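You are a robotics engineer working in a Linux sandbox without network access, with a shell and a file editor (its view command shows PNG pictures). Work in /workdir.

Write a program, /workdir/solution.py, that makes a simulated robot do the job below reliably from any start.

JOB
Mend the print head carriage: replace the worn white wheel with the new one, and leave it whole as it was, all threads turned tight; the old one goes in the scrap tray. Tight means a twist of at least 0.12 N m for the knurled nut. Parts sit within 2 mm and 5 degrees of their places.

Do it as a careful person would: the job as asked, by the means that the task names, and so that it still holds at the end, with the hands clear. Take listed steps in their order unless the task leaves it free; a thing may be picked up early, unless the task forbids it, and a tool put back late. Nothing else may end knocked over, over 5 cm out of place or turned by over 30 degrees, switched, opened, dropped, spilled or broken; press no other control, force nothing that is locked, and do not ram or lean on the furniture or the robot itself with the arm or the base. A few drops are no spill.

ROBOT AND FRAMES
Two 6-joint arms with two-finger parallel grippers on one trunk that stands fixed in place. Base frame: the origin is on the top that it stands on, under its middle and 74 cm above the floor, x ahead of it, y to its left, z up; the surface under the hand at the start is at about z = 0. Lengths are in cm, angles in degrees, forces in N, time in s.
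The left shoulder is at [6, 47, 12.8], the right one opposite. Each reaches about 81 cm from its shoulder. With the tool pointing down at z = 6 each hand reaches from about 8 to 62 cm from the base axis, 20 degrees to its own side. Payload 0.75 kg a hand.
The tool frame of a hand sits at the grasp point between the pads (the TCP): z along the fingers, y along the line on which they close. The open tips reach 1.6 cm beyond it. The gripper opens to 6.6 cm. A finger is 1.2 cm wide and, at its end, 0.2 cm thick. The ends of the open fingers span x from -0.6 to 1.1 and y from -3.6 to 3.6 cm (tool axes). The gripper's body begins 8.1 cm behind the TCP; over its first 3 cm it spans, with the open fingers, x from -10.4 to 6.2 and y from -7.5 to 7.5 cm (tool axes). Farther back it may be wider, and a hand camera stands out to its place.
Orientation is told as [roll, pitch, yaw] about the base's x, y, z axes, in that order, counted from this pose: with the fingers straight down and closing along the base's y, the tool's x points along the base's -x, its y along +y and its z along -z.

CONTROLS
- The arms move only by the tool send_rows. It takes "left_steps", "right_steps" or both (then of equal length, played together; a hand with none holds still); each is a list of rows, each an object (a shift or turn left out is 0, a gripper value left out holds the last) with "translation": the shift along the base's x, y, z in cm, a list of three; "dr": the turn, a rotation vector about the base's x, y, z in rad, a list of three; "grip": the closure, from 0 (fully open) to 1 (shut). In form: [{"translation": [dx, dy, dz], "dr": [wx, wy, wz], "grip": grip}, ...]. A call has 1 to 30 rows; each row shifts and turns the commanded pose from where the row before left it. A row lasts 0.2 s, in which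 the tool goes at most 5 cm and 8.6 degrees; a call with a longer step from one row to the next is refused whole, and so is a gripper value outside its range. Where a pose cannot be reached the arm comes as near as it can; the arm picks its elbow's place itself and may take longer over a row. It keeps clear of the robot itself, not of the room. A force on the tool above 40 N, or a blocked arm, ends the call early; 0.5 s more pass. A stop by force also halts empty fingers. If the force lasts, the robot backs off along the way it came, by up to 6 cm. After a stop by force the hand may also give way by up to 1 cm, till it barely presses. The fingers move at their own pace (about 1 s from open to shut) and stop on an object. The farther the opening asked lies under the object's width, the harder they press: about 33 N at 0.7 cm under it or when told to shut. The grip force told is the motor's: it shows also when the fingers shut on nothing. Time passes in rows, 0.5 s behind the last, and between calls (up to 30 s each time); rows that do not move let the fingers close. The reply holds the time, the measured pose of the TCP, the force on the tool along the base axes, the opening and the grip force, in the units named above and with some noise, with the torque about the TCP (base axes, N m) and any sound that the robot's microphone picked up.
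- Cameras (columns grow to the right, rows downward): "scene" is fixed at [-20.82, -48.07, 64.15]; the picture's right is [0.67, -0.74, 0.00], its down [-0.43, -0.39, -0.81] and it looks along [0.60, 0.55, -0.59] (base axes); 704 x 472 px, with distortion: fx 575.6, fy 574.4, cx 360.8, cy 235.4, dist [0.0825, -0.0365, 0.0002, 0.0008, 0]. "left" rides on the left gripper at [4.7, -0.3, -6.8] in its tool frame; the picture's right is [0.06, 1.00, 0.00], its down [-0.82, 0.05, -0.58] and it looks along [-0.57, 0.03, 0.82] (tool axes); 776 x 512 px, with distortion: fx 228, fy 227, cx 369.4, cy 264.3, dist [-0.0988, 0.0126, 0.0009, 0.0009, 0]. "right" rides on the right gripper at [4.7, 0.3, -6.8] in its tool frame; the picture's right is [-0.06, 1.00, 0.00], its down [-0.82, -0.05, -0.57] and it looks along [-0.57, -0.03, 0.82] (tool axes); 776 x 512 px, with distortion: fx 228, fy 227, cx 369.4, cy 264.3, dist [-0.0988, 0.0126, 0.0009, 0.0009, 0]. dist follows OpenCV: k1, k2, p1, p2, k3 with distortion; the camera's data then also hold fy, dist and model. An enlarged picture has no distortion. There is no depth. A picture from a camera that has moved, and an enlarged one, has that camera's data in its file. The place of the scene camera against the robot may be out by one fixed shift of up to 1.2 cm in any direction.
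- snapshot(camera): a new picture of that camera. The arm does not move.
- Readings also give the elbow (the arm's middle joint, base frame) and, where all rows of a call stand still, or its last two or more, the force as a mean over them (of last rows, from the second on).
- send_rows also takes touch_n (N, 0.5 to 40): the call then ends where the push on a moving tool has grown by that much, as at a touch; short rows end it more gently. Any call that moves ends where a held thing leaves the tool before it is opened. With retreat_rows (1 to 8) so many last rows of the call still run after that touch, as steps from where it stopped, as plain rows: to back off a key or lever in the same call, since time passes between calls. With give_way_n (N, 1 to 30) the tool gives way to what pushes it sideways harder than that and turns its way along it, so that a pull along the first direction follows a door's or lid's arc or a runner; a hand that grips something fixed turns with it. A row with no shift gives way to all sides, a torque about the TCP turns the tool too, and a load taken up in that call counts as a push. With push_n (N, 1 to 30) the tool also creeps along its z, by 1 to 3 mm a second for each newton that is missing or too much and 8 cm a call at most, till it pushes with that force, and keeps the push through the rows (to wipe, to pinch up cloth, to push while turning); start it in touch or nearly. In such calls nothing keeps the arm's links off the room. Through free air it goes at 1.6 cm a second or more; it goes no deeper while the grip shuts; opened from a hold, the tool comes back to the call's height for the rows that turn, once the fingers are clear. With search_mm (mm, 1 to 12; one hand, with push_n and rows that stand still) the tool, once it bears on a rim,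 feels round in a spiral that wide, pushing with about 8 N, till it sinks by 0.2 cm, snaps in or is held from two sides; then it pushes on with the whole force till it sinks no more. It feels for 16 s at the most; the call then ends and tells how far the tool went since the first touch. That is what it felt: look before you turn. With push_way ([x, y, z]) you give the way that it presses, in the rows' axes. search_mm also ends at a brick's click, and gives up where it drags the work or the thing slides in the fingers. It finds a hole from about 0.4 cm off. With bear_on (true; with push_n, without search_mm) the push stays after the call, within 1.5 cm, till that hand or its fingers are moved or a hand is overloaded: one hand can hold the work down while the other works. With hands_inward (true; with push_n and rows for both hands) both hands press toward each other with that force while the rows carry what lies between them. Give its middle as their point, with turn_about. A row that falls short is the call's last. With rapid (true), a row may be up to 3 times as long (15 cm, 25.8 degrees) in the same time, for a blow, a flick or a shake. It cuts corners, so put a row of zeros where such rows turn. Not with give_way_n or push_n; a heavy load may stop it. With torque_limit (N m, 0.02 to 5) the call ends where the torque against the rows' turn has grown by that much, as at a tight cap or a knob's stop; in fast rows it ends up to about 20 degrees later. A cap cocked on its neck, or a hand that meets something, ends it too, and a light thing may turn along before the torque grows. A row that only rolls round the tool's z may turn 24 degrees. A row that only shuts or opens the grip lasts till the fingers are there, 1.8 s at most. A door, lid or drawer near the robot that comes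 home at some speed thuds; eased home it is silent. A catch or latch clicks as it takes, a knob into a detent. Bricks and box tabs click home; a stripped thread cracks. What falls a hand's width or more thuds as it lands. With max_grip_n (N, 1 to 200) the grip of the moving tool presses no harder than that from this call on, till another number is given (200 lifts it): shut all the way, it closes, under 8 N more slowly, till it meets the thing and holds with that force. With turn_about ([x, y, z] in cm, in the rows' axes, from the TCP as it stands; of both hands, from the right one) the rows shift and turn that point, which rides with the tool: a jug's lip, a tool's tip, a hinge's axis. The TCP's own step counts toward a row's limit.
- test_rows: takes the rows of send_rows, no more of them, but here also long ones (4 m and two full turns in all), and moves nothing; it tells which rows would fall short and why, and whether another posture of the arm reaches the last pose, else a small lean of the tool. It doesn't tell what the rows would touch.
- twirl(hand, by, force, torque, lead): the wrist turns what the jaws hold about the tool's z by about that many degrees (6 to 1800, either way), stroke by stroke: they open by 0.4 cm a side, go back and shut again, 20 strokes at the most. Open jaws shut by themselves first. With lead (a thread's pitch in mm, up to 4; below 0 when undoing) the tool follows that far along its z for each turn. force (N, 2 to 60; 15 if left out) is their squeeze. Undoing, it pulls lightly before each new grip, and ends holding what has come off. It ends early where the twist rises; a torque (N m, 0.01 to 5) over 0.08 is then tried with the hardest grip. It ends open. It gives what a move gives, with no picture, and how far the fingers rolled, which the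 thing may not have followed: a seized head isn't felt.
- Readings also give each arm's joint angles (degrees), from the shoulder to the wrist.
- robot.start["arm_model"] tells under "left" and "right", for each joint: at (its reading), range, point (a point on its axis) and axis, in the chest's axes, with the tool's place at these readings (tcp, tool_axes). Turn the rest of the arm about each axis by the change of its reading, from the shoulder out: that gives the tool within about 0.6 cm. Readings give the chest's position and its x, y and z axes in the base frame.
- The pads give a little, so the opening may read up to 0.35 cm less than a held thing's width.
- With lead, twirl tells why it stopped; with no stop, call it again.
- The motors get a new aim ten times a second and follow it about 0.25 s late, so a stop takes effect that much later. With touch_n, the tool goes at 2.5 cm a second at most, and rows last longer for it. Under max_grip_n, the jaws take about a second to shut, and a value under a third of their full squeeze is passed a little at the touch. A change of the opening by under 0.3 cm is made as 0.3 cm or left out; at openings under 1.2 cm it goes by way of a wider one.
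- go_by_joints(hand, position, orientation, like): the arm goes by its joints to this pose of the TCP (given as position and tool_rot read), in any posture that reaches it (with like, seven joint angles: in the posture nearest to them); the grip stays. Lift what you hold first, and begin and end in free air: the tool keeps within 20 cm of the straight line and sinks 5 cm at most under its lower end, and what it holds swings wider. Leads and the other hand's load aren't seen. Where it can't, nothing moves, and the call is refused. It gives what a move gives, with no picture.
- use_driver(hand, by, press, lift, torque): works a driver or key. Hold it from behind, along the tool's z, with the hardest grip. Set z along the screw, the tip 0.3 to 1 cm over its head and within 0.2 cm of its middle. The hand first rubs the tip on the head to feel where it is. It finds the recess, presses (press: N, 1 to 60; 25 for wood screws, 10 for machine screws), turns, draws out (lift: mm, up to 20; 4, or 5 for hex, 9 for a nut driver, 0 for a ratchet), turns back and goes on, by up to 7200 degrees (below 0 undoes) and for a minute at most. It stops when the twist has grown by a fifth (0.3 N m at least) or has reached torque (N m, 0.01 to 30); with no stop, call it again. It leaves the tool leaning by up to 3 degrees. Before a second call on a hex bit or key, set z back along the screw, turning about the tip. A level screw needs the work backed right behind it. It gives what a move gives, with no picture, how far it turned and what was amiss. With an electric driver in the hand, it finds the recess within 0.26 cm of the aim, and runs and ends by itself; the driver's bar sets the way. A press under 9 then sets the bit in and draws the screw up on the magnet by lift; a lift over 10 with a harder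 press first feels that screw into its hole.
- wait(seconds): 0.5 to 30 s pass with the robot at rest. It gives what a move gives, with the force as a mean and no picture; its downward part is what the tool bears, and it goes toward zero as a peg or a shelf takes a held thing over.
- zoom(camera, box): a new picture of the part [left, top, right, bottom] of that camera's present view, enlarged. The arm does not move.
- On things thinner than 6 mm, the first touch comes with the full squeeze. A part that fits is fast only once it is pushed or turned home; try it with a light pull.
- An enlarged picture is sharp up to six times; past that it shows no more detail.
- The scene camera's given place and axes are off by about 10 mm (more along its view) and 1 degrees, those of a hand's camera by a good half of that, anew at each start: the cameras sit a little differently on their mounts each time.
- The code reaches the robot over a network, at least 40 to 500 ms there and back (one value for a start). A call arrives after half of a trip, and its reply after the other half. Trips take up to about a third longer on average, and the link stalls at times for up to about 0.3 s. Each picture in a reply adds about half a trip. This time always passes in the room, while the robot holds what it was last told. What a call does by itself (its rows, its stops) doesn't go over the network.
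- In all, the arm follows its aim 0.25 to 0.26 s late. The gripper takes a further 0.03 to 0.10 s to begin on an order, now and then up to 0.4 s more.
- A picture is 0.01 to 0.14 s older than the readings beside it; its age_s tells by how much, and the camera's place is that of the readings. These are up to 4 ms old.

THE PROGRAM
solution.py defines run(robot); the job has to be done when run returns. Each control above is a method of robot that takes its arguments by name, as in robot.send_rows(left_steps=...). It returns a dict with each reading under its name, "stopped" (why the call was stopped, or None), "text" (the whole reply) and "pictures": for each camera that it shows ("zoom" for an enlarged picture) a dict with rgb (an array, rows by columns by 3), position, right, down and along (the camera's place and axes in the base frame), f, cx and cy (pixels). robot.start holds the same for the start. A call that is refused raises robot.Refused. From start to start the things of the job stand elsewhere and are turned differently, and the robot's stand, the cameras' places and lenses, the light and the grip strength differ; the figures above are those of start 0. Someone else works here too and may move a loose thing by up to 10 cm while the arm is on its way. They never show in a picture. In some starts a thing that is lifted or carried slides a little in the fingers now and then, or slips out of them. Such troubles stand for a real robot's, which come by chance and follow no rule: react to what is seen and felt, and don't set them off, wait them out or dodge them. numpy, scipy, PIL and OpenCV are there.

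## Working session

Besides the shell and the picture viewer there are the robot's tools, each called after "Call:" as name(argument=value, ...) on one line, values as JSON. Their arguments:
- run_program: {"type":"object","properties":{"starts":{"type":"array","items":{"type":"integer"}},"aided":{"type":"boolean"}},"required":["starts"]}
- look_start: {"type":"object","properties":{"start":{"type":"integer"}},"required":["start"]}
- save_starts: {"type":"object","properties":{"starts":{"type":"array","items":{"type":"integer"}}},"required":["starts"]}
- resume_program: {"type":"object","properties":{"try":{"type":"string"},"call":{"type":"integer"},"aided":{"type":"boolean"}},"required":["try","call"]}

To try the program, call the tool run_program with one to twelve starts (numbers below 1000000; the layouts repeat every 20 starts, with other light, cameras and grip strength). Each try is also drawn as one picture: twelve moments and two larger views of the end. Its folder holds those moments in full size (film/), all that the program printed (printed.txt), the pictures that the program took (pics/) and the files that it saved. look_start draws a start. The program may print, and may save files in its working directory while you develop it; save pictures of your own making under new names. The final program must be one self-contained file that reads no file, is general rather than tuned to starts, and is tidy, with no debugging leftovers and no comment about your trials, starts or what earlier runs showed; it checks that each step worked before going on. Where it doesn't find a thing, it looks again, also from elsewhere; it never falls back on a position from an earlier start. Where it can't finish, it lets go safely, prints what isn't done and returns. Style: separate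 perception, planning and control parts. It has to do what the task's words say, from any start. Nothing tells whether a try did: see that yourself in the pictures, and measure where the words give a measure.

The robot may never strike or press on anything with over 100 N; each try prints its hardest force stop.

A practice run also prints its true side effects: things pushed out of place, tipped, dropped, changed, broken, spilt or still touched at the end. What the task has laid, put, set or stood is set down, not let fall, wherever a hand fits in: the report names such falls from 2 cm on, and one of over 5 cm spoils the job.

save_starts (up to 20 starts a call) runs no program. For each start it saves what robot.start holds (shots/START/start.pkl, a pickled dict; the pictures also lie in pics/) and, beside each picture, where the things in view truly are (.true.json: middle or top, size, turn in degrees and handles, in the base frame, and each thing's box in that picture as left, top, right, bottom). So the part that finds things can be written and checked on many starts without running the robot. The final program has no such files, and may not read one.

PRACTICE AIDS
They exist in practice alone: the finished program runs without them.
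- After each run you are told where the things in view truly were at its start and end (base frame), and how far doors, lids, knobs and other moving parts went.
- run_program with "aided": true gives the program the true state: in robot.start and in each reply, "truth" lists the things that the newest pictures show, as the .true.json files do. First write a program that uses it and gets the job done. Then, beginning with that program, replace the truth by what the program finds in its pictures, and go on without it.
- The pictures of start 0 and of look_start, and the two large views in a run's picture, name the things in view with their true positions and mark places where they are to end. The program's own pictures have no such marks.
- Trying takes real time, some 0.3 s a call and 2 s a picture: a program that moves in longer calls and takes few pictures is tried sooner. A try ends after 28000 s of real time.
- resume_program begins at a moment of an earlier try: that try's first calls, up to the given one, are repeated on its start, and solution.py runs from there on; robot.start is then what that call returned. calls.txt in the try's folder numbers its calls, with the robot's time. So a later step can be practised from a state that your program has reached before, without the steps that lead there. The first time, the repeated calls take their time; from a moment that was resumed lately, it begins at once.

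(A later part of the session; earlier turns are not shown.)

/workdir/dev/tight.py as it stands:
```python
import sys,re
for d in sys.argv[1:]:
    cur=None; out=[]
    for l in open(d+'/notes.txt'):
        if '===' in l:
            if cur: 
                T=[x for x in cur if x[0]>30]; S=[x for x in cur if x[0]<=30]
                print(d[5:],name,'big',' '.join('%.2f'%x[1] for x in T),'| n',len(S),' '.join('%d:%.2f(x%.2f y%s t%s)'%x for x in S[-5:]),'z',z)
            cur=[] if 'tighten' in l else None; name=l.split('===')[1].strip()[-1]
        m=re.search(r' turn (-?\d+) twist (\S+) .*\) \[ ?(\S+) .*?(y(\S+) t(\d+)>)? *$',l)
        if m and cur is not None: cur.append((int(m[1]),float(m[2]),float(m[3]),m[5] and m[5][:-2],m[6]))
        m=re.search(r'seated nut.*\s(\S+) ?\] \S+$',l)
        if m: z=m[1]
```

Call:
run_program(starts=[42,43,44,46,47,48,50,51,53,57,58,59], aided=true)

```text
start 42: the program ran to its end; ended at 1357 s after 793 calls; force stops 0; side effects: none; picture: runs/019_start42/film.png
truly, at the start (base frame, cm): wheel middle [14.8, -10.3, 0.5], turned 76.0 degrees; wheel middle [32.0, -2.4, 6.0], turned -90.0 degrees; wheel middle [32.0, -7.6, 6.0], turned -90.0 degrees; wheel brace middle [29.0, -5.0, 7.4], turned -90.0 degrees; knurled nut middle [26.0, -5.0, 9.1], turned -90.0 degrees; knurled nut middle [32.0, -2.4, 9.1], turned -90.0 degrees; knurled nut middle [32.0, -7.6, 9.1], turned -90.0 degrees; worn white wheel middle [26.0, -5.0, 6.0], turned -90.0 degrees; scrap top [30.0, 12.0, 0.4], turned -90.0 degrees; scrap tray middle [30.0, 12.0, 1.1], turned -90.0 degrees; spare print head middle [29.0, -5.0, 5.3], turned -90.0 degrees; carriage leaflet middle [55.2, -11.6, 13.3], turned -106.0 degrees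; motor pinion middle [34.0, -42.0, 0.7], turned -90.0 degrees; belt pulley middle [41.5, -42.5, 0.7], turned -90.0 degrees; double gear middle [26.0, -41.0, 1.2], turned -90.0 degrees; output gear middle [35.0, -50.0, 2.0], turned -90.0 degrees
truly, at the end (base frame, cm): wheel middle [26.0, -4.9, 6.0], turned 136.0 degrees; wheel middle [32.0, -2.4, 6.0], turned -91.0 degrees; wheel middle [32.0, -7.6, 6.0], turned -91.0 degrees; wheel brace middle [29.0, -5.0, 7.4], turned -90.0 degrees; knurled nut middle [26.0, -5.0, 9.1], turned 81.0 degrees; knurled nut middle [32.0, -2.4, 9.1], turned -105.0 degrees; knurled nut middle [32.0, -7.6, 9.1], turned 76.0 degrees; worn white wheel middle [30.0, 12.5, 0.9], turned 177.0 degrees; scrap top [29.6, 12.1, 0.4], turned -90.0 degrees; double gear middle [26.0, -41.0, 1.2], turned -90.0 degrees; double gear middle [26.0, -50.0, 1.2], turned -90.0 degrees; motor pinion middle [34.0, -42.0, 0.7], turned -90.0 degrees; motor shaft middle [27.5, -61.4, 6.9], turned to -0.0 degrees (shut 0.0, open 360.0); output gear middle [35.0, -50.0, 2.0], turned -90.0 degrees; scrap tray middle [29.6, 12.1, 1.1], turned -90.0 degrees; belt pulley middle [41.5, -42.5, 0.7], turned -90.0 degrees
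truly, parts that move: motor shaft turns from 0 (shut) to 360 (open) degrees: -0 at the start, -0 to -0 on the way, -0 at the end
The wheel is replaced and the nuts are tight.

start 43: the program ran to its end; ended at 1210 s after 876 calls; force stops 0; side effects: none; picture: runs/019_start43/film.png
truly, at the start (base frame, cm): wheel middle [45.9, 5.0, 0.5], turned -32.0 degrees; wheel middle [32.0, 2.6, 6.0], turned -90.0 degrees; wheel middle [32.0, -2.6, 6.0], turned -90.0 degrees; wheel brace middle [29.0, 0.0, 7.4], turned -90.0 degrees; knurled nut middle [26.0, 0.0, 9.1], turned -90.0 degrees; knurled nut middle [32.0, 2.6, 9.1], turned -90.0 degrees; knurled nut middle [32.0, -2.6, 9.1], turned -90.0 degrees; worn white wheel middle [26.0, 0.0, 6.0], turned -90.0 degrees; scrap top [36.7, 11.3, 0.4], turned 177.0 degrees; scrap tray middle [36.7, 11.3, 1.1], turned 177.0 degrees; spare print head middle [29.0, 0.0, 5.3], turned -90.0 degrees; carriage leaflet middle [60.8, -13.3, 13.3], turned -85.0 degrees; motor pinion middle [34.0, -37.0, 0.7], turned -90.0 degrees; double gear middle [26.0, -36.0, 1.2], turned -90.0 degrees; belt pulley middle [41.5, -37.5, 0.7], turned -90.0 degrees; output gear middle [35.0, -45.0, 2.0], turned -90.0 degrees
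truly, at the end (base frame, cm): wheel middle [26.0, 0.1, 6.0], turned -6.0 degrees; wheel middle [32.0, 2.5, 6.0], turned -91.0 degrees; wheel middle [31.9, -2.6, 6.0], turned -91.0 degrees; wheel brace middle [29.0, 0.0, 7.4], turned -91.0 degrees; knurled nut middle [26.0, 0.0, 9.1], turned -34.0 degrees; knurled nut middle [32.0, 2.6, 9.1], turned -92.0 degrees; knurled nut middle [32.0, -2.6, 9.1], turned -109.0 degrees; worn white wheel middle [36.9, 11.4, 0.9], turned -17.0 degrees; scrap top [36.7, 11.3, 0.4], turned 177.0 degrees; double gear middle [26.0, -36.0, 1.2], turned -90.0 degrees; double gear middle [26.0, -45.0, 1.2], turned -90.0 degrees; motor shaft middle [27.5, -56.4, 6.9], turned to -0.0 degrees (shut 0.0, open 360.0); motor pinion middle [34.0, -37.0, 0.7], turned -90.0 degrees; output gear middle [35.0, -45.0, 2.0], turned -90.0 degrees; belt pulley middle [41.5, -37.5, 0.7], turned -90.0 degrees; gearbox frame middle [27.5, -62.0, 6.1], turned -90.0 degrees
truly, parts that move: motor shaft turns from 0 (shut) to 360 (open) degrees: -0 at the start, -0 to -0 on the way, -0 at the end
The wheel is replaced and the nuts are tight.

start 44: the program ran to its end; ended at 1226 s after 823 calls; force stops 0; side effects: none; picture: runs/019_start44/film.png
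truly, at the start (base frame, cm): wheel middle [15.4, 23.3, 0.5], turned 14.0 degrees; wheel middle [27.0, 12.6, 6.0], turned -90.0 degrees; wheel middle [27.0, 7.4, 6.0], turned -90.0 degrees; wheel brace middle [24.0, 10.0, 7.4], turned -90.0 degrees; knurled nut middle [21.0, 10.0, 9.1], turned -90.0 degrees; knurled nut middle [27.0, 12.6, 9.1], turned -90.0 degrees; knurled nut middle [27.0, 7.4, 9.1], turned -90.0 degrees; worn white wheel middle [21.0, 10.0, 6.0], turned -90.0 degrees; scrap top [25.0, 27.0, 0.4], turned -90.0 degrees; gearbox bridge middle [36.0, -52.0, 0.5], turned -90.0 degrees; gearbox leaflet middle [56.9, -52.0, 13.3], turned -90.0 degrees; ball bearing middle [38.0, -35.5, 0.5], turned -90.0 degrees; gearbox frame middle [22.5, -52.0, 6.1], turned -90.0 degrees; output gear middle [30.0, -35.0, 2.0], turned -90.0 degrees; belt pulley middle [36.5, -27.5, 0.7], turned -90.0 degrees; double gear middle [21.0, -35.0, 1.2], turned -90.0 degrees
truly, at the end (base frame, cm): wheel middle [21.0, 10.0, 6.0], turned 14.0 degrees; wheel middle [27.0, 12.6, 6.0], turned -90.0 degrees; wheel middle [27.0, 7.4, 6.0], turned -91.0 degrees; wheel brace middle [24.0, 10.0, 7.4], turned -90.0 degrees; knurled nut middle [21.0, 10.0, 9.1], turned -74.0 degrees; knurled nut middle [27.0, 12.6, 9.1], turned 86.0 degrees; knurled nut middle [27.0, 7.4, 9.1], turned 74.0 degrees; worn white wheel middle [25.1, 26.8, 0.9], turned -76.0 degrees; scrap top [25.0, 27.0, 0.4], turned -90.0 degrees; motor shaft middle [22.5, -46.4, 6.9], turned to -0.0 degrees (shut 0.0, open 360.0); double gear middle [21.0, -35.0, 1.2], turned -90.0 degrees; double gear middle [21.0, -26.0, 1.2], turned -90.0 degrees; scrap tray middle [25.0, 27.0, 1.1], turned -90.0 degrees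; gearbox frame middle [22.5, -52.0, 6.1], turned -90.0 degrees; output gear middle [30.0, -35.0, 2.0], turned -90.0 degrees; motor pinion middle [29.0, -27.0, 0.7], turned -90.0 degrees
truly, parts that move: motor shaft turns from 0 (shut) to 360 (open) degrees: -0 at the start, -0 to -0 on the way, -0 at the end
The wheel is replaced and the nuts are tight.

start 46: the program ran to its end; ended at 1430 s after 859 calls; force stops 0; side effects: none; picture: runs/019_start46/film.png
truly, at the start (base frame, cm): wheel middle [15.2, 14.8, 0.5], turned -152.0 degrees; wheel middle [27.0, 7.6, 6.0], turned -90.0 degrees; wheel middle [27.0, 2.4, 6.0], turned -90.0 degrees; wheel brace middle [24.0, 5.0, 7.4], turned -90.0 degrees; knurled nut middle [21.0, 5.0, 9.1], turned -90.0 degrees; knurled nut middle [27.0, 7.6, 9.1], turned -90.0 degrees; knurled nut middle [27.0, 2.4, 9.1], turned -90.0 degrees; worn white wheel middle [21.0, 5.0, 6.0], turned -90.0 degrees; scrap top [25.0, 22.0, 0.4], turned -90.0 degrees; carriage leaflet middle [47.2, 1.1, 13.3], turned -102.0 degrees; spare print head middle [24.0, 5.0, 5.3], turned -90.0 degrees; scrap tray middle [25.0, 22.0, 1.1], turned -90.0 degrees; belt pulley middle [36.5, -32.5, 0.7], turned -90.0 degrees; motor pinion middle [29.0, -32.0, 0.7], turned -90.0 degrees; double gear middle [21.0, -31.0, 1.2], turned -90.0 degrees; output gear middle [30.0, -40.0, 2.0], turned -90.0 degrees
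truly, at the end (base frame, cm): wheel middle [21.0, 5.1, 6.0], turned -87.0 degrees; wheel middle [27.0, 7.5, 6.0], turned -91.0 degrees; wheel middle [26.9, 2.4, 6.0], turned -90.0 degrees; wheel brace middle [24.0, 5.0, 7.4], turned -91.0 degrees; knurled nut middle [21.0, 5.0, 9.1], turned 28.0 degrees; knurled nut middle [27.0, 7.6, 9.1], turned 163.0 degrees; knurled nut middle [27.0, 2.4, 9.1], turned -16.0 degrees; worn white wheel middle [25.1, 21.9, 0.9], turned -73.0 degrees; scrap top [25.0, 22.0, 0.4], turned -90.0 degrees; motor shaft middle [22.5, -51.4, 6.9], turned to -0.0 degrees (shut 0.0, open 360.0); double gear middle [21.0, -31.0, 1.2], turned -90.0 degrees; double gear middle [21.0, -40.0, 1.2], turned -90.0 degrees; motor pinion middle [29.0, -32.0, 0.7], turned -90.0 degrees; output gear middle [30.0, -40.0, 2.0], turned -90.0 degrees; scrap tray middle [25.0, 22.0, 1.1], turned -90.0 degrees; gearbox frame middle [22.5, -57.0, 6.1], turned -90.0 degrees
truly, parts that move: motor shaft turns from 0 (shut) to 360 (open) degrees: -0 at the start, -0 to -0 on the way, -0 at the end
Trouble (pick up the new wheel): the new wheel is not where it was
The wheel is replaced and the nuts are tight.

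start 47: the program ran to its end; ended at 1216 s after 843 calls; force stops 0; side effects: none; picture: runs/019_start47/film.png
truly, at the start (base frame, cm): wheel middle [41.2, 7.4, 0.5], turned 79.0 degrees; wheel middle [32.0, 2.6, 6.0], turned -90.0 degrees; wheel middle [32.0, -2.6, 6.0], turned -90.0 degrees; wheel brace middle [29.0, 0.0, 7.4], turned -90.0 degrees; knurled nut middle [26.0, 0.0, 9.1], turned -90.0 degrees; knurled nut middle [32.0, 2.6, 9.1], turned -90.0 degrees; knurled nut middle [32.0, -2.6, 9.1], turned -90.0 degrees; worn white wheel middle [26.0, 0.0, 6.0], turned -90.0 degrees; scrap top [30.0, 17.0, 0.4], turned -90.0 degrees; spare print head middle [29.0, 0.0, 5.3], turned -90.0 degrees; scrap tray middle [30.0, 17.0, 1.1], turned -90.0 degrees; carriage leaflet middle [58.8, 10.6, 13.3], turned -98.0 degrees; motor pinion middle [34.0, -37.0, 0.7], turned -90.0 degrees; double gear middle [26.0, -36.0, 1.2], turned -90.0 degrees; belt pulley middle [41.5, -37.5, 0.7], turned -90.0 degrees; output gear middle [35.0, -45.0, 2.0], turned -90.0 degrees
truly, at the end (base frame, cm): wheel middle [26.0, 0.1, 6.0], turned 16.0 degrees; wheel middle [32.0, 2.6, 6.0], turned -90.0 degrees; wheel middle [32.0, -2.6, 6.0], turned -91.0 degrees; wheel brace middle [29.0, 0.0, 7.4], turned -91.0 degrees; knurled nut middle [26.0, 0.0, 9.1], turned -48.0 degrees; knurled nut middle [32.0, 2.6, 9.1], turned 13.0 degrees; knurled nut middle [32.0, -2.6, 9.1], turned -48.0 degrees; worn white wheel middle [30.0, 17.0, 0.9], turned -75.0 degrees; scrap top [30.0, 17.0, 0.4], turned -90.0 degrees; double gear middle [26.0, -36.0, 1.2], turned -90.0 degrees; double gear middle [26.0, -45.0, 1.2], turned -90.0 degrees; motor shaft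 middle [27.5, -56.4, 6.9], turned to -0.0 degrees (shut 0.0, open 360.0); motor pinion middle [34.0, -37.0, 0.7], turned -90.0 degrees; output gear middle [35.0, -45.0, 2.0], turned -90.0 degrees; scrap tray middle [30.0, 17.0, 1.1], turned -90.0 degrees; belt pulley middle [41.5, -37.5, 0.7], turned -90.0 degrees
truly, parts that move: motor shaft turns from 0 (shut) to 360 (open) degrees: -0 at the start, -0 to -0 on the way, -0 at the end
The wheel is replaced and the nuts are tight.

start 48: the program ran to its end; ended at 1238 s after 871 calls; force stops 0; side effects: none; picture: runs/019_start48/film.png
truly, at the start (base frame, cm): wheel middle [38.2, 8.5, 0.5], turned 159.0 degrees; wheel middle [27.0, 2.6, 6.0], turned -90.0 degrees; wheel middle [27.0, -2.6, 6.0], turned -90.0 degrees; wheel brace middle [24.0, 0.0, 7.4], turned -90.0 degrees; knurled nut middle [21.0, 0.0, 9.1], turned -90.0 degrees; knurled nut middle [27.0, 2.6, 9.1], turned -90.0 degrees; knurled nut middle [27.0, -2.6, 9.1], turned -90.0 degrees; worn white wheel middle [21.0, 0.0, 6.0], turned -90.0 degrees; scrap top [25.0, 17.0, 0.4], turned -90.0 degrees; carriage leaflet middle [51.4, -6.1, 13.3], turned -90.0 degrees; spare print head middle [24.0, 0.0, 5.3], turned -90.0 degrees; scrap tray middle [25.0, 17.0, 1.1], turned -90.0 degrees; motor pinion middle [29.0, -37.0, 0.7], turned -90.0 degrees; belt pulley middle [36.5, -37.5, 0.7], turned -90.0 degrees; double gear middle [21.0, -36.0, 1.2], turned -90.0 degrees; output gear middle [30.0, -45.0, 2.0], turned -90.0 degrees
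truly, at the end (base frame, cm): wheel middle [21.0, 0.1, 6.0], turned -168.0 degrees; wheel middle [27.0, 2.6, 6.0], turned -91.0 degrees; wheel middle [26.9, -2.6, 6.0], turned -91.0 degrees; wheel brace middle [24.0, 0.0, 7.4], turned -91.0 degrees; knurled nut middle [21.0, 0.0, 9.1], turned -31.0 degrees; knurled nut middle [27.0, 2.6, 9.1], turned 55.0 degrees; knurled nut middle [27.0, -2.6, 9.1], turned -91.0 degrees; worn white wheel middle [25.3, 17.0, 0.9], turned -74.0 degrees; scrap top [25.0, 17.0, 0.4], turned -90.0 degrees; double gear middle [21.0, -36.0, 1.2], turned -90.0 degrees; double gear middle [21.0, -45.0, 1.2], turned -90.0 degrees; motor shaft middle [22.5, -56.4, 6.9], turned to -0.0 degrees (shut 0.0, open 360.0); motor pinion middle [29.0, -37.0, 0.7], turned -90.0 degrees; output gear middle [30.0, -45.0, 2.0], turned -90.0 degrees; scrap tray middle [25.0, 17.0, 1.1], turned -90.0 degrees; belt pulley middle [36.5, -37.5, 0.7], turned -90.0 degrees
truly, parts that move: motor shaft turns from 0 (shut) to 360 (open) degrees: -0 at the start, -0 to -0 on the way, -0 at the end
Trouble (pick up the brace): the brace is not where it was
The wheel is replaced and the nuts are tight.

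start 50: the program ran to its end; ended at 1352 s after 854 calls; force stops 0; side effects: none; picture: runs/019_start50/film.png
truly, at the start (base frame, cm): wheel middle [31.0, -21.4, 0.5], turned -74.0 degrees; wheel middle [32.0, -2.4, 6.0], turned -90.0 degrees; wheel middle [32.0, -7.6, 6.0], turned -90.0 degrees; wheel brace middle [29.0, -5.0, 7.4], turned -90.0 degrees; knurled nut middle [26.0, -5.0, 9.1], turned -90.0 degrees; knurled nut middle [32.0, -2.4, 9.1], turned -90.0 degrees; knurled nut middle [32.0, -7.6, 9.1], turned -90.0 degrees; worn white wheel middle [26.0, -5.0, 6.0], turned -90.0 degrees; scrap top [30.0, 12.0, 0.4], turned -90.0 degrees; spare print head middle [29.0, -5.0, 5.3], turned -90.0 degrees; scrap tray middle [30.0, 12.0, 1.1], turned -90.0 degrees; carriage leaflet middle [54.0, -7.5, 13.3], turned -109.0 degrees; double gear middle [26.0, -41.0, 1.2], turned -90.0 degrees; motor pinion middle [34.0, -42.0, 0.7], turned -90.0 degrees; belt pulley middle [41.5, -42.5, 0.7], turned -90.0 degrees; output gear middle [35.0, -50.0, 2.0], turned -90.0 degrees
truly, at the end (base frame, cm): wheel middle [26.0, -5.0, 6.0], turned -165.0 degrees; wheel middle [32.0, -2.4, 6.0], turned -91.0 degrees; wheel middle [32.0, -7.6, 6.0], turned -91.0 degrees; wheel brace middle [29.0, -5.0, 7.4], turned -91.0 degrees; knurled nut middle [26.0, -5.0, 9.1], turned 73.0 degrees; knurled nut middle [32.0, -2.4, 9.1], turned 73.0 degrees; knurled nut middle [32.0, -7.6, 9.1], turned 147.0 degrees; worn white wheel middle [30.5, 13.9, 0.9], turned -54.0 degrees; scrap top [29.9, 11.9, 0.4], turned -90.0 degrees; double gear middle [26.0, -41.0, 1.2], turned -90.0 degrees; double gear middle [26.0, -50.0, 1.2], turned -90.0 degrees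; motor pinion middle [34.0, -42.0, 0.7], turned -90.0 degrees; motor shaft middle [27.5, -61.4, 6.9], turned to -0.0 degrees (shut 0.0, open 360.0); output gear middle [35.0, -50.0, 2.0], turned -90.0 degrees; belt pulley middle [41.5, -42.5, 0.7], turned -90.0 degrees; scrap tray middle [29.9, 11.9, 1.1], turned -90.0 degrees
truly, parts that move: motor shaft turns from 0 (shut) to 360 (open) degrees: -0 at the start, -0 to -0 on the way, -0 at the end
The wheel is replaced and the nuts are tight.

start 51: the program ran to its end; ended at 1464 s after 809 calls; force stops 0; side effects: none; picture: runs/019_start51/film.png
truly, at the start (base frame, cm): wheel middle [24.2, -19.0, 0.5], turned -90.0 degrees; wheel middle [32.0, 2.6, 6.0], turned -90.0 degrees; wheel middle [32.0, -2.6, 6.0], turned -90.0 degrees; wheel brace middle [29.0, 0.0, 7.4], turned -90.0 degrees; knurled nut middle [26.0, 0.0, 9.1], turned -90.0 degrees; knurled nut middle [32.0, 2.6, 9.1], turned -90.0 degrees; knurled nut middle [32.0, -2.6, 9.1], turned -90.0 degrees; worn white wheel middle [26.0, 0.0, 6.0], turned -90.0 degrees; scrap top [40.4, 2.4, 0.4], turned -75.0 degrees; spare print head middle [29.0, 0.0, 5.3], turned -90.0 degrees; scrap tray middle [40.4, 2.4, 1.1], turned -75.0 degrees; double gear middle [26.0, -36.0, 1.2], turned -90.0 degrees; motor pinion middle [34.0, -37.0, 0.7], turned -90.0 degrees; belt pulley middle [41.5, -37.5, 0.7], turned -90.0 degrees; carriage leaflet middle [60.6, 10.5, 13.3], turned -89.0 degrees; output gear middle [35.0, -45.0, 2.0], turned -90.0 degrees
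truly, at the end (base frame, cm): wheel middle [26.0, 0.0, 6.0], turned -93.0 degrees; wheel middle [32.0, 2.5, 6.0], turned -91.0 degrees; wheel middle [32.0, -2.6, 6.0], turned -91.0 degrees; wheel brace middle [29.0, 0.0, 7.4], turned -91.0 degrees; knurled nut middle [26.0, 0.0, 9.1], turned 119.0 degrees; knurled nut middle [32.0, 2.6, 9.1], turned 146.0 degrees; knurled nut middle [32.0, -2.6, 9.1], turned 89.0 degrees; worn white wheel middle [40.5, 2.4, 0.9], turned -27.0 degrees; scrap top [40.4, 2.4, 0.4], turned -75.0 degrees; double gear middle [26.0, -36.0, 1.2], turned -90.0 degrees; double gear middle [26.0, -45.0, 1.2], turned -90.0 degrees; motor shaft middle [27.5, -56.4, 6.9], turned to -0.0 degrees (shut 0.0, open 360.0); motor pinion middle [34.0, -37.0, 0.7], turned -90.0 degrees; output gear middle [35.0, -45.0, 2.0], turned -90.0 degrees; belt pulley middle [41.5, -37.5, 0.7], turned -90.0 degrees; gearbox frame middle [27.5, -62.0, 6.1], turned -90.0 degrees
truly, parts that move: motor shaft turns from 0 (shut) to 360 (open) degrees: -0 at the start, -0 to -0 on the way, -0 at the end
The wheel is replaced and the nuts are tight.

start 53: the program ran to its end; ended at 1097 s after 812 calls; force stops 0; side effects: none; picture: runs/019_start53/film.png
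truly, at the start (base frame, cm): wheel middle [14.2, -10.4, 0.5], turned 144.0 degrees; wheel middle [32.0, -2.4, 6.0], turned -90.0 degrees; wheel middle [32.0, -7.6, 6.0], turned -90.0 degrees; wheel brace middle [29.0, -5.0, 7.4], turned -90.0 degrees; knurled nut middle [26.0, -5.0, 9.1], turned -90.0 degrees; knurled nut middle [32.0, -2.4, 9.1], turned -90.0 degrees; knurled nut middle [32.0, -7.6, 9.1], turned -90.0 degrees; worn white wheel middle [26.0, -5.0, 6.0], turned -90.0 degrees; scrap top [30.0, 12.0, 0.4], turned -90.0 degrees; spare print head middle [29.0, -5.0, 5.3], turned -90.0 degrees; scrap tray middle [30.0, 12.0, 1.1], turned -90.0 degrees; carriage leaflet middle [55.6, 4.1, 13.3], turned -77.0 degrees; double gear middle [26.0, -41.0, 1.2], turned -90.0 degrees; motor pinion middle [34.0, -42.0, 0.7], turned -90.0 degrees; belt pulley middle [41.5, -42.5, 0.7], turned -90.0 degrees; output gear middle [35.0, -50.0, 2.0], turned -90.0 degrees
truly, at the end (base frame, cm): wheel middle [26.1, -4.9, 6.0], turned -34.0 degrees; wheel middle [32.1, -2.4, 6.0], turned -90.0 degrees; wheel middle [32.0, -7.5, 6.0], turned -90.0 degrees; wheel brace middle [29.0, -4.9, 7.4], turned -90.0 degrees; knurled nut middle [26.0, -5.0, 9.1], turned 70.0 degrees; knurled nut middle [32.0, -2.4, 9.1], turned -129.0 degrees; knurled nut middle [32.0, -7.6, 9.1], turned -52.0 degrees; worn white wheel middle [30.7, 13.5, 0.9], turned 89.0 degrees; scrap top [29.9, 11.9, 0.4], turned -90.0 degrees; double gear middle [26.0, -41.0, 1.2], turned -90.0 degrees; motor pinion middle [34.0, -42.0, 0.7], turned -90.0 degrees; output gear middle [35.0, -50.0, 2.0], turned -90.0 degrees; scrap tray middle [29.9, 11.9, 1.1], turned -90.0 degrees; belt pulley middle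 [41.5, -42.5, 0.7], turned -90.0 degrees; gearbox frame middle [27.5, -67.0, 6.1], turned -90.0 degrees; spare print head middle [29.0, -5.0, 5.3], turned -90.0 degrees
Trouble (pick up nut 2): the fingers did not close on nut 2
Trouble (pick up nut 2): nut 2 is not where it was
The wheel is replaced and the nuts are tight.

start 57: the program ran to its end; ended at 1062 s after 834 calls; force stops 0; side effects: none; picture: runs/019_start57/film.png
truly, at the start (base frame, cm): wheel middle [25.4, -28.5, 0.5], turned -93.0 degrees; wheel middle [32.0, -7.4, 6.0], turned -90.0 degrees; wheel middle [32.0, -12.6, 6.0], turned -90.0 degrees; wheel brace middle [29.0, -10.0, 7.4], turned -90.0 degrees; knurled nut middle [26.0, -10.0, 9.1], turned -90.0 degrees; knurled nut middle [32.0, -7.4, 9.1], turned -90.0 degrees; knurled nut middle [32.0, -12.6, 9.1], turned -90.0 degrees; worn white wheel middle [26.0, -10.0, 6.0], turned -90.0 degrees; scrap top [30.0, 7.0, 0.4], turned -90.0 degrees; spare print head middle [29.0, -10.0, 5.3], turned -90.0 degrees; scrap tray middle [30.0, 7.0, 1.1], turned -90.0 degrees; carriage leaflet middle [52.2, -0.6, 13.3], turned -108.0 degrees; double gear middle [26.0, -46.0, 1.2], turned -90.0 degrees; motor pinion middle [34.0, -47.0, 0.7], turned -90.0 degrees; belt pulley middle [41.5, -47.5, 0.7], turned -90.0 degrees; double gear middle [26.0, -55.0, 1.2], turned -90.0 degrees
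truly, at the end (base frame, cm): wheel middle [26.0, -10.0, 6.0], turned -61.0 degrees; wheel middle [32.0, -7.5, 6.0], turned -90.0 degrees; wheel middle [32.0, -12.6, 6.0], turned -89.0 degrees; wheel brace middle [29.0, -10.0, 7.4], turned -91.0 degrees; knurled nut middle [26.0, -10.0, 9.1], turned 75.0 degrees; knurled nut middle [32.0, -7.4, 9.1], turned 88.0 degrees; knurled nut middle [32.0, -12.6, 9.1], turned 44.0 degrees; worn white wheel middle [30.1, 6.9, 0.9], turned -90.0 degrees; scrap top [30.0, 6.8, 0.4], turned -90.0 degrees; double gear middle [26.0, -46.0, 1.2], turned -90.0 degrees; motor pinion middle [34.0, -47.0, 0.7], turned -90.0 degrees; double gear middle [26.0, -55.0, 1.2], turned -90.0 degrees; spare print head middle [29.0, -10.0, 5.3], turned -91.0 degrees; belt pulley middle [41.5, -47.5, 0.7], turned -90.0 degrees; motor shaft middle [27.5, -66.4, 6.9], turned to -0.0 degrees (shut 0.0, open 360.0); scrap tray middle [30.0, 6.8, 1.1], turned -90.0 degrees
truly, parts that move: motor shaft turns from 0 (shut) to 360 (open) degrees: -0 at the start, -0 to -0 on the way, -0 at the end
Trouble (pick up nut 2): the fingers did not close on nut 2
The wheel is replaced and the nuts are tight.

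start 58: the program ran to its end; ended at 1256 s after 866 calls; force stops 0; side effects: none; picture: runs/019_start58/film.png
truly, at the start (base frame, cm): wheel middle [35.6, -5.4, 0.5], turned 150.0 degrees; wheel middle [32.0, 7.6, 6.0], turned -90.0 degrees; wheel middle [32.0, 2.4, 6.0], turned -90.0 degrees; wheel brace middle [29.0, 5.0, 7.4], turned -90.0 degrees; knurled nut middle [26.0, 5.0, 9.1], turned -90.0 degrees; knurled nut middle [32.0, 7.6, 9.1], turned -90.0 degrees; knurled nut middle [32.0, 2.4, 9.1], turned -90.0 degrees; worn white wheel middle [26.0, 5.0, 6.0], turned -90.0 degrees; scrap top [30.0, 22.0, 0.4], turned -90.0 degrees; scrap tray middle [30.0, 22.0, 1.1], turned -90.0 degrees; spare print head middle [29.0, 5.0, 5.3], turned -90.0 degrees; carriage leaflet middle [57.2, -4.4, 13.3], turned -98.0 degrees; double gear middle [26.0, -31.0, 1.2], turned -90.0 degrees; motor pinion middle [34.0, -32.0, 0.7], turned -90.0 degrees; belt pulley middle [41.5, -32.5, 0.7], turned -90.0 degrees; double gear middle [26.0, -40.0, 1.2], turned -90.0 degrees
truly, at the end (base frame, cm): wheel middle [26.0, 5.0, 6.0], turned 149.0 degrees; wheel middle [32.0, 7.6, 6.0], turned -90.0 degrees; wheel middle [31.9, 2.4, 6.0], turned -91.0 degrees; wheel brace middle [29.0, 5.0, 7.4], turned -91.0 degrees; knurled nut middle [26.0, 5.0, 9.1], turned -12.0 degrees; knurled nut middle [32.0, 7.6, 9.1], turned 44.0 degrees; knurled nut middle [32.0, 2.4, 9.1], turned 73.0 degrees; worn white wheel middle [30.1, 22.0, 0.9], turned -72.0 degrees; scrap top [30.0, 22.0, 0.4], turned -90.0 degrees; double gear middle [26.0, -31.0, 1.2], turned -90.0 degrees; double gear middle [26.0, -40.0, 1.2], turned -90.0 degrees; motor pinion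 middle [34.0, -32.0, 0.7], turned -90.0 degrees; output gear middle [35.0, -40.0, 2.0], turned -90.0 degrees; scrap tray middle [30.0, 22.0, 1.1], turned -90.0 degrees; gearbox frame middle [27.5, -57.0, 6.1], turned -90.0 degrees; belt pulley middle [41.5, -32.5, 0.7], turned -90.0 degrees
truly, parts that move: motor shaft turns from 0 (shut) to 360 (open) degrees: -0 at the start, -0 to -0 on the way, -0 at the end
The wheel is replaced and the nuts are tight.

start 59: the program ran to its end; ended at 1374 s after 876 calls; force stops 0; side effects: none; picture: runs/019_start59/film.png
truly, at the start (base frame, cm): wheel middle [35.3, -15.4, 0.5], turned -83.0 degrees; wheel middle [27.0, 2.6, 6.0], turned -90.0 degrees; wheel middle [27.0, -2.6, 6.0], turned -90.0 degrees; wheel brace middle [24.0, 0.0, 7.4], turned -90.0 degrees; knurled nut middle [21.0, 0.0, 9.1], turned -90.0 degrees; knurled nut middle [27.0, 2.6, 9.1], turned -90.0 degrees; knurled nut middle [27.0, -2.6, 9.1], turned -90.0 degrees; worn white wheel middle [21.0, 0.0, 6.0], turned -90.0 degrees; scrap top [33.1, 10.5, 0.4], turned -6.0 degrees; scrap tray middle [33.1, 10.5, 1.1], turned -6.0 degrees; spare print head middle [24.0, 0.0, 5.3], turned -90.0 degrees; carriage leaflet middle [52.5, -10.9, 13.3], turned -95.0 degrees; motor pinion middle [29.0, -37.0, 0.7], turned -90.0 degrees; belt pulley middle [36.5, -37.5, 0.7], turned -90.0 degrees; double gear middle [21.0, -36.0, 1.2], turned -90.0 degrees; output gear middle [30.0, -45.0, 2.0], turned -90.0 degrees
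truly, at the end (base frame, cm): wheel middle [21.0, 0.0, 6.0], turned -162.0 degrees; wheel middle [27.0, 2.6, 6.0], turned -91.0 degrees; wheel middle [27.0, -2.6, 6.0], turned -90.0 degrees; wheel brace middle [24.0, 0.0, 7.4], turned -91.0 degrees; knurled nut middle [21.0, 0.0, 9.1], turned 88.0 degrees; knurled nut middle [27.0, 2.6, 9.1], turned 87.0 degrees; knurled nut middle [27.0, -2.6, 9.1], turned 19.0 degrees; worn white wheel middle [32.7, 10.5, 0.9], turned -35.0 degrees; scrap top [32.7, 10.7, 0.4], turned -6.0 degrees; double gear middle [21.0, -36.0, 1.2], turned -90.0 degrees; double gear middle [21.0, -45.0, 1.2], turned -90.0 degrees; motor pinion middle [29.0, -37.0, 0.7], turned -90.0 degrees; motor shaft middle [22.5, -56.4, 6.9], turned to -0.0 degrees (shut 0.0, open 360.0); output gear middle [30.0, -45.0, 2.0], turned -90.0 degrees; belt pulley middle [36.5, -37.5, 0.7], turned -90.0 degrees; ball bearing middle [38.0, -45.5, 0.5], turned -90.0 degrees
truly, parts that move: motor shaft turns from 0 (shut) to 360 (open) degrees: -0 at the start, -0 to -0 on the way, -0 at the end
The wheel is replaced and the nuts are tight.
```

```bash
cd /workdir; python3 dev/tight.py runs/019_* | cut -c1-200; for r in runs/019_*; do echo $r $(grep -h " lay the worn" $r/notes.txt | cut -c1-120); grep -h -A1 " lay the worn" $r/notes.txt | grep down | cut -c1-150; done; grep -h "stop " runs/019_*/notes.txt | head
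```

```text
019_start42 1 big 0.13 0.13 0.16 0.11 0.12 0.12 | n 19 17:0.15(x0.12 y130 t1) 17:0.15(x0.09 y112 t1) 17:0.25(x0.08 y95 t0) 7:0.28(x0.08 y88 t0) 7:0.29(x0.09 y80 t0) z -0.01
019_start42 2 big 0.10 0.11 0.14 0.11 0.10 0.13 | n 19 17:0.13(x0.05 y127 t0) 18:0.11(x0.06 y109 t0) 18:0.23(x0.04 y91 t0) 8:0.29(x0.04 y83 t0) 7:0.30(x0.08 y76 t0) z -0.01
019_start42 3 big 0.14 0.06 0.15 0.14 0.15 0.14 | n 25 8:0.20(x0.01 y-105 t0) 17:0.42(x-0.26 y-105 t0) 17:0.43(x0.09 y-105 t0) 7:0.39(x0.11 y-105 t0) 7:0.32(x0.13 y-105 t0) z -0.
019_start43 1 big 0.13 0.09 0.13 0.17 0.14 0.10 | n 22 17:0.24(x0.17 y-22 t0) 7:0.34(x0.17 y-28 t0) 17:0.29(x0.32 y-34 t0) 7:0.24(x0.33 y-34 t0) 7:0.32(x0.38 y-34 t0) z -0.01
019_start43 2 big 0.12 0.10 0.09 0.11 0.13 0.13 | n 22 17:0.36(x-0.00 y-105 t0) 7:0.27(x0.03 y-109 t0) 17:0.28(x0.12 y-109 t0) 7:0.48(x0.11 y-109 t0) 7:0.34(x0.09 y-109 t0) z -0.01
019_start43 3 big 0.14 0.13 0.12 0.10 0.10 0.13 | n 28 7:0.31(x0.13 y-92 t0) 8:0.19(x0.09 y-92 t0) 17:0.37(x0.04 y-92 t0) 8:0.32(x0.10 y-92 t0) 8:0.24(x0.16 y-92 t0) z -0.01
019_start44 1 big 0.09 0.05 0.11 0.06 0.08 0.15 | n 24 17:0.32(x0.32 y-74 t0) 8:0.21(x0.36 y-74 t0) 17:0.39(x0.42 y-74 t0) 7:0.28(x0.47 y-74 t0) 7:0.23(x0.57 y-74 t0) z 0.03
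019_start44 2 big 0.07 0.11 0.13 0.09 0.10 0.09 | n 25 7:0.37(x-0.18 y74 t0) 18:0.21(x0.26 y74 t0) 17:0.30(x0.54 y74 t0) 7:0.28(x0.66 y74 t0) 7:0.34(x0.78 y74 t0) z 0.01
019_start44 3 big 0.12 0.11 0.08 0.09 0.11 0.17 | n 22 18:0.21(x0.13 y101 t0) 15:0.36(x0.12 y88 t0) 17:0.38(x0.32 y85 t0) 7:0.25(x0.33 y85 t0) 7:0.27(x0.33 y85 t0) z -0.02
019_start46 1 big 0.10 0.20 0.18 0.06 0.12 0.15 | n 20 17:0.20(x0.17 y72 t0) 17:0.13(x0.13 y54 t1) 17:0.29(x0.13 y38 t1) 7:0.37(x0.14 y31 t1) 7:0.41(x0.15 y28 t0) z 0.06
019_start46 2 big 0.13 0.13 0.14 0.15 0.11 0.13 | n 22 17:0.24(x0.11 y2 t1) 18:0.24(x0.11 y-7 t0) 17:0.46(x0.13 y-16 t1) 7:0.42(x0.20 y-16 t1) 7:0.35(x0.25 y-16 t1) z -0.02
019_start46 3 big 0.13 0.13 0.11 0.12 0.12 0.11 | n 22 17:0.30(x0.12 y174 t0) 7:0.31(x0.10 y166 t0) 17:0.37(x0.21 y162 t0) 7:0.46(x0.28 y162 t0) 7:0.37(x0.35 y162 t0) z -0.02
019_start47 1 big 0.15 0.10 0.10 0.12 0.12 0.09 | n 21 18:0.10(x-0.02 y-12 t2) 18:0.21(x-0.06 y-30 t1) 17:0.33(x0.26 y-47 t0) 8:0.30(x0.20 y-48 t0) 8:0.27(x0.23 y-48 t0) z -0.01
019_start47 2 big 0.16 0.18 0.13 0.17 0.14 0.11 | n 22 17:0.35(x0.16 y-45 t0) 7:0.40(x0.16 y-48 t0) 17:0.36(x0.17 y-48 t0) 7:0.43(x0.19 y-48 t0) 7:0.38(x0.22 y-48 t0) z -0.01
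019_start47 3 big 0.12 0.12 0.12 0.11 0.14 0.11 | n 22 18:0.08(x0.03 y44 t1) 14:0.23(x0.07 y30 t0) 17:0.31(x0.15 y14 t0) 7:0.44(x0.10 y13 t0) 7:0.35(x-0.00 y13 t0) z -0.01
019_start48 1 big 0.17 0.14 0.11 0.16 0.11 0.12 | n 22 17:0.35(x0.22 y-30 t0) 7:0.43(x0.21 y-31 t0) 17:0.27(x0.26 y-31 t0) 7:0.47(x0.25 y-31 t0) 7:0.35(x0.28 y-31 t0) z 0.02
019_start48 2 big 0.19 0.16 0.16 0.15 0.14 0.13 | n 22 17:0.22(x0.13 y-74 t0) 11:0.32(x0.16 y-83 t0) 17:0.39(x0.13 y-91 t0) 7:0.30(x0.11 y-91 t0) 8:0.28(x0.11 y-91 t0) z 0.
019_start48 3 big 0.11 0.11 0.14 0.12 0.11 0.13 | n 22 18:0.15(x0.13 y86 t0) 11:0.15(x0.09 y76 t0) 17:0.24(x-0.02 y66 t0) 7:0.30(x-0.02 y61 t0) 7:0.35(x-0.04 y55 t0) z -0.02
019_start50 1 big 0.13 0.17 0.18 0.11 0.11 0.15 | n 49 8:0.29(x0.32 y73 t0) 8:0.21(x0.38 y73 t0) 17:0.38(x0.44 y73 t0) 7:0.29(x0.47 y73 t0) 8:0.26(x0.50 y73 t0) z -0.01
019_start50 2 big 0.16 0.15 0.09 0.12 0.18 0.08 | n 22 18:0.16(x0.09 y173 t0) 12:0.28(x0.09 y161 t0) 17:0.33(x0.15 y147 t0) 7:0.24(x0.19 y147 t0) 7:0.31(x0.22 y147 t0) z 0.01
019_start50 3 big 0.13 0.12 0.13 0.15 0.14 0.11 | n 22 17:0.32(x0.17 y77 t0) 7:0.49(x0.18 y72 t0) 17:0.28(x0.29 y72 t0) 7:0.46(x0.21 y72 t0) 7:0.36(x0.16 y72 t0) z -0.01
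019_start51 1 big 0.17 0.14 0.12 0.09 0.11 0.13 | n 30 8:0.32(x0.20 y119 t0) 8:0.10(x0.24 y120 t0) 17:0.36(x0.36 y119 t0) 7:0.30(x0.43 y119 t0) 8:0.26(x0.43 y119 t0) z -0.04
019_start51 2 big 0.13 0.12 0.11 0.15 0.15 0.14 | n 25 8:0.16(x-0.09 y89 t0) 17:0.38(x-0.25 y89 t0) 17:0.29(x0.12 y89 t0) 7:0.25(x0.07 y89 t0) 7:0.41(x-0.02 y89 t0) z -0.01
019_start51 3 big 0.12 0.11 0.15 0.10 0.11 0.10 | n 22 18:0.25(x0.04 y162 t0) 7:0.25(x0.04 y155 t0) 17:0.38(x0.08 y146 t0) 7:0.30(x0.08 y146 t0) 7:0.26(x0.08 y146 t0) z -0.
019_start53 1 big 0.10 0.13 0.10 0.08 0.08 0.14 | n 26 7:0.26(x0.28 y69 t0) 8:0.15(x0.33 y69 t0) 17:0.39(x0.55 y69 t0) 7:0.31(x0.67 y69 t0) 8:0.24(x0.64 y69 t0) z 0.
019_start53 2 big 0.11 0.13 0.06 0.12 0.12 0.10 | n 39 7:0.28(x0.21 y-52 t0) 8:0.22(x0.22 y-52 t0) 17:0.37(x0.34 y-52 t0) 7:0.23(x0.35 y-52 t0) 7:0.29(x0.35 y-52 t0) z -0.01
019_start53 3 big 0.09 0.07 0.08 0.11 0.10 0.09 | n 19 18:0.10(x0.04 y-78 t1) 18:0.13(x-0.01 y-96 t1) 18:0.21(x-0.06 y-114 t1) 7:0.22(x-0.07 y-122 t1) 7:0.32(x-0.08 y-129 t1) z 0.02
019_start57 1 big 0.11 0.13 0.18 0.09 0.11 0.13 | n 22 18:0.25(x0.01 y77 t0) 7:0.41(x-0.01 y75 t0) 17:0.32(x0.34 y75 t0) 7:0.40(x0.46 y75 t0) 7:0.39(x0.52 y75 t0) z -0.01
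019_start57 2 big 0.12 0.13 0.16 0.10 0.07 0.13 | n 25 7:0.33(x0.18 y44 t0) 8:0.21(x0.17 y44 t0) 17:0.39(x0.17 y44 t0) 7:0.36(x0.22 y44 t0) 7:0.26(x0.27 y44 t0) z -0.01
019_start57 3 big 0.09 0.10 0.09 0.11 0.12 0.13 | n 40 7:0.22(x0.67 y88 t0) 17:0.21(x0.91 y88 t0) 17:0.32(x0.10 y88 t0) 7:0.24(x0.09 y88 t0) 7:0.30(x0.03 y88 t0) z -0.01
019_start58 1 big 0.11 0.16 0.09 0.13 0.12 0.10 | n 37 8:0.17(x-0.11 y-12 t0) 18:0.21(x-0.31 y-12 t0) 17:0.41(x0.12 y-12 t0) 7:0.31(x0.09 y-12 t0) 8:0.23(x0.08 y-12 t0) z -0.01
019_start58 2 big 0.13 0.14 0.15 0.13 0.09 0.07 | n 22 17:0.30(x-0.02 y76 t0) 7:0.40(x0.02 y73 t0) 18:0.30(x0.21 y73 t0) 7:0.44(x0.22 y73 t0) 7:0.30(x0.31 y73 t0) z -0.02
019_start58 3 big 0.09 0.10 0.15 0.08 0.12 0.13 | n 22 18:0.32(x0.14 y49 t0) 7:0.42(x0.14 y44 t0) 17:0.29(x0.18 y44 t0) 7:0.41(x0.22 y44 t0) 7:0.39(x0.25 y44 t0) z -0.01
019_start59 1 big 0.13 0.09 0.11 0.09 0.12 0.12 | n 22 17:0.19(x0.01 y105 t0) 11:0.25(x-0.03 y99 t0) 17:0.45(x0.14 y88 t0) 7:0.44(x0.13 y88 t0) 7:0.28(x0.12 y88 t0) z -0.03
019_start59 2 big 0.18 0.12 0.12 0.13 0.14 0.11 | n 21 18:0.19(x0.20 y40 t0) 17:0.29(x0.19 y23 t0) 17:0.39(x0.17 y19 t0) 7:0.40(x0.25 y19 t0) 7:0.33(x0.33 y19 t0) z -0.01
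019_start59 3 big 0.17 0.16 0.15 0.14 0.13 0.13 | n 22 17:0.24(x0.29 y103 t2) 14:0.39(x0.25 y90 t2) 17:0.34(x0.19 y87 t0) 7:0.28(x0.18 y87 t0) 7:0.34(x0.16 y87 t0) z -0.03
runs/019_start42 358 618s lay the worn wheel right [30.4 12.33 2.21] -88.66 14.21 room 0.56 spare 1.60
364 630s down [ 1.7  3.1  1.7  0.8 -0.6  0.2] <wheel [30.4, 12.5, 1.0] y178.0 t6>
runs/019_start43 390 534s lay the worn wheel left [36.98 11.27 2.12] 68.63 1.01 room 1.18 spare 12.27
394 542s down [ 1.1 -1.   0.5 -0.4 -0.6 -0.3] <wheel [36.9, 11.4, 0.9] y-17.0 t1>
runs/019_start44 364 549s lay the worn wheel left [25.17 26.53 2.16] 15.66 0.71 room 1.41 spare 31.13
369 559s down [ 1.2 -1.6  1.7 -0.4 -0.5 -0.1] <wheel [25.1, 26.8, 0.9] y-76.0 t0>
runs/019_start46 387 650s lay the worn wheel left [25.23 22.06 2.18] 14.62 1.58 room 1.34 spare 27.54
392 661s down [ 0.6 -1.4  1.6 -0.7 -0.2  0.2] <wheel [25.1, 21.8, 0.9] y-73.0 t0>
runs/019_start47 375 541s lay the worn wheel left [30.46 16.63 2.07] 13.70 0.86 room 1.29 spare 20.36
380 550s down [-0.1 -1.2  1.8 -0.4 -0.1  0.1] <wheel [30.1, 17.0, 0.9] y-75.0 t0>
runs/019_start48 386 548s lay the worn wheel left [25.68 18.23 2.16] 17.08 0.99 room 1.40 spare 23.56
389 554s down [ 1.4 -0.3  0.9 -0.2 -0.1  0.1] <wheel [25.3, 17.1, 0.9] y-74.0 t0>
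runs/019_start50 367 578s lay the worn wheel right [29.88 11.93 2.3 ] 44.53 17.44 room 0.68 spare 1.74
373 594s down [3.  7.7 2.6 0.2 0.2 0. ] <wheel [30.4, 13.1, 1.2] y-54.0 t17>
runs/019_start51 363 660s lay the worn wheel left [39.94 2.2 2.1 ] 58.62 0.68 room 0.20 spare 3.73
368 672s down [ 1.4 -1.1  1.7 -0.5 -0.5  0. ] <wheel [40.5, 2.3, 0.9] y-27.0 t0>
runs/019_start53 349 472s lay the worn wheel right [30.33 13.2 2.14] -178.61 16.10 room 0.48 spare 1.78
355 483s down [ 1.6  3.3  3.2 -0.6  0.2 -0.2] <wheel [30.2, 12.7, 1.3] y91.0 t14>
runs/019_start57 348 452s lay the worn wheel right [30.71 7.53 2.14] 0.70 3.29 room 1.09 spare 1.76
353 463s down [ 0.6  1.8  1.9  0.8 -0.5 -0.1] <wheel [30.1, 7.2, 1.0] y-90.0 t4>
runs/019_start58 382 553s lay the worn wheel left [30.1 21.94 2.24] 14.97 0.96 room 1.48 spare 24.50
387 562s down [-0.1 -0.2  1.7 -0.3 -0.1  0.1] <wheel [30.0, 22.0, 0.9] y-72.0 t0>
runs/019_start59 373 592s lay the worn wheel left [32.9 10.24 1.89] 52.17 2.02 room 1.07 spare 14.43
378 602s down [ 0.3 -2.9  2.5 -0.9 -0.4  0.3] <wheel [33.1, 10.2, 1.0] y-36.0 t2>
```

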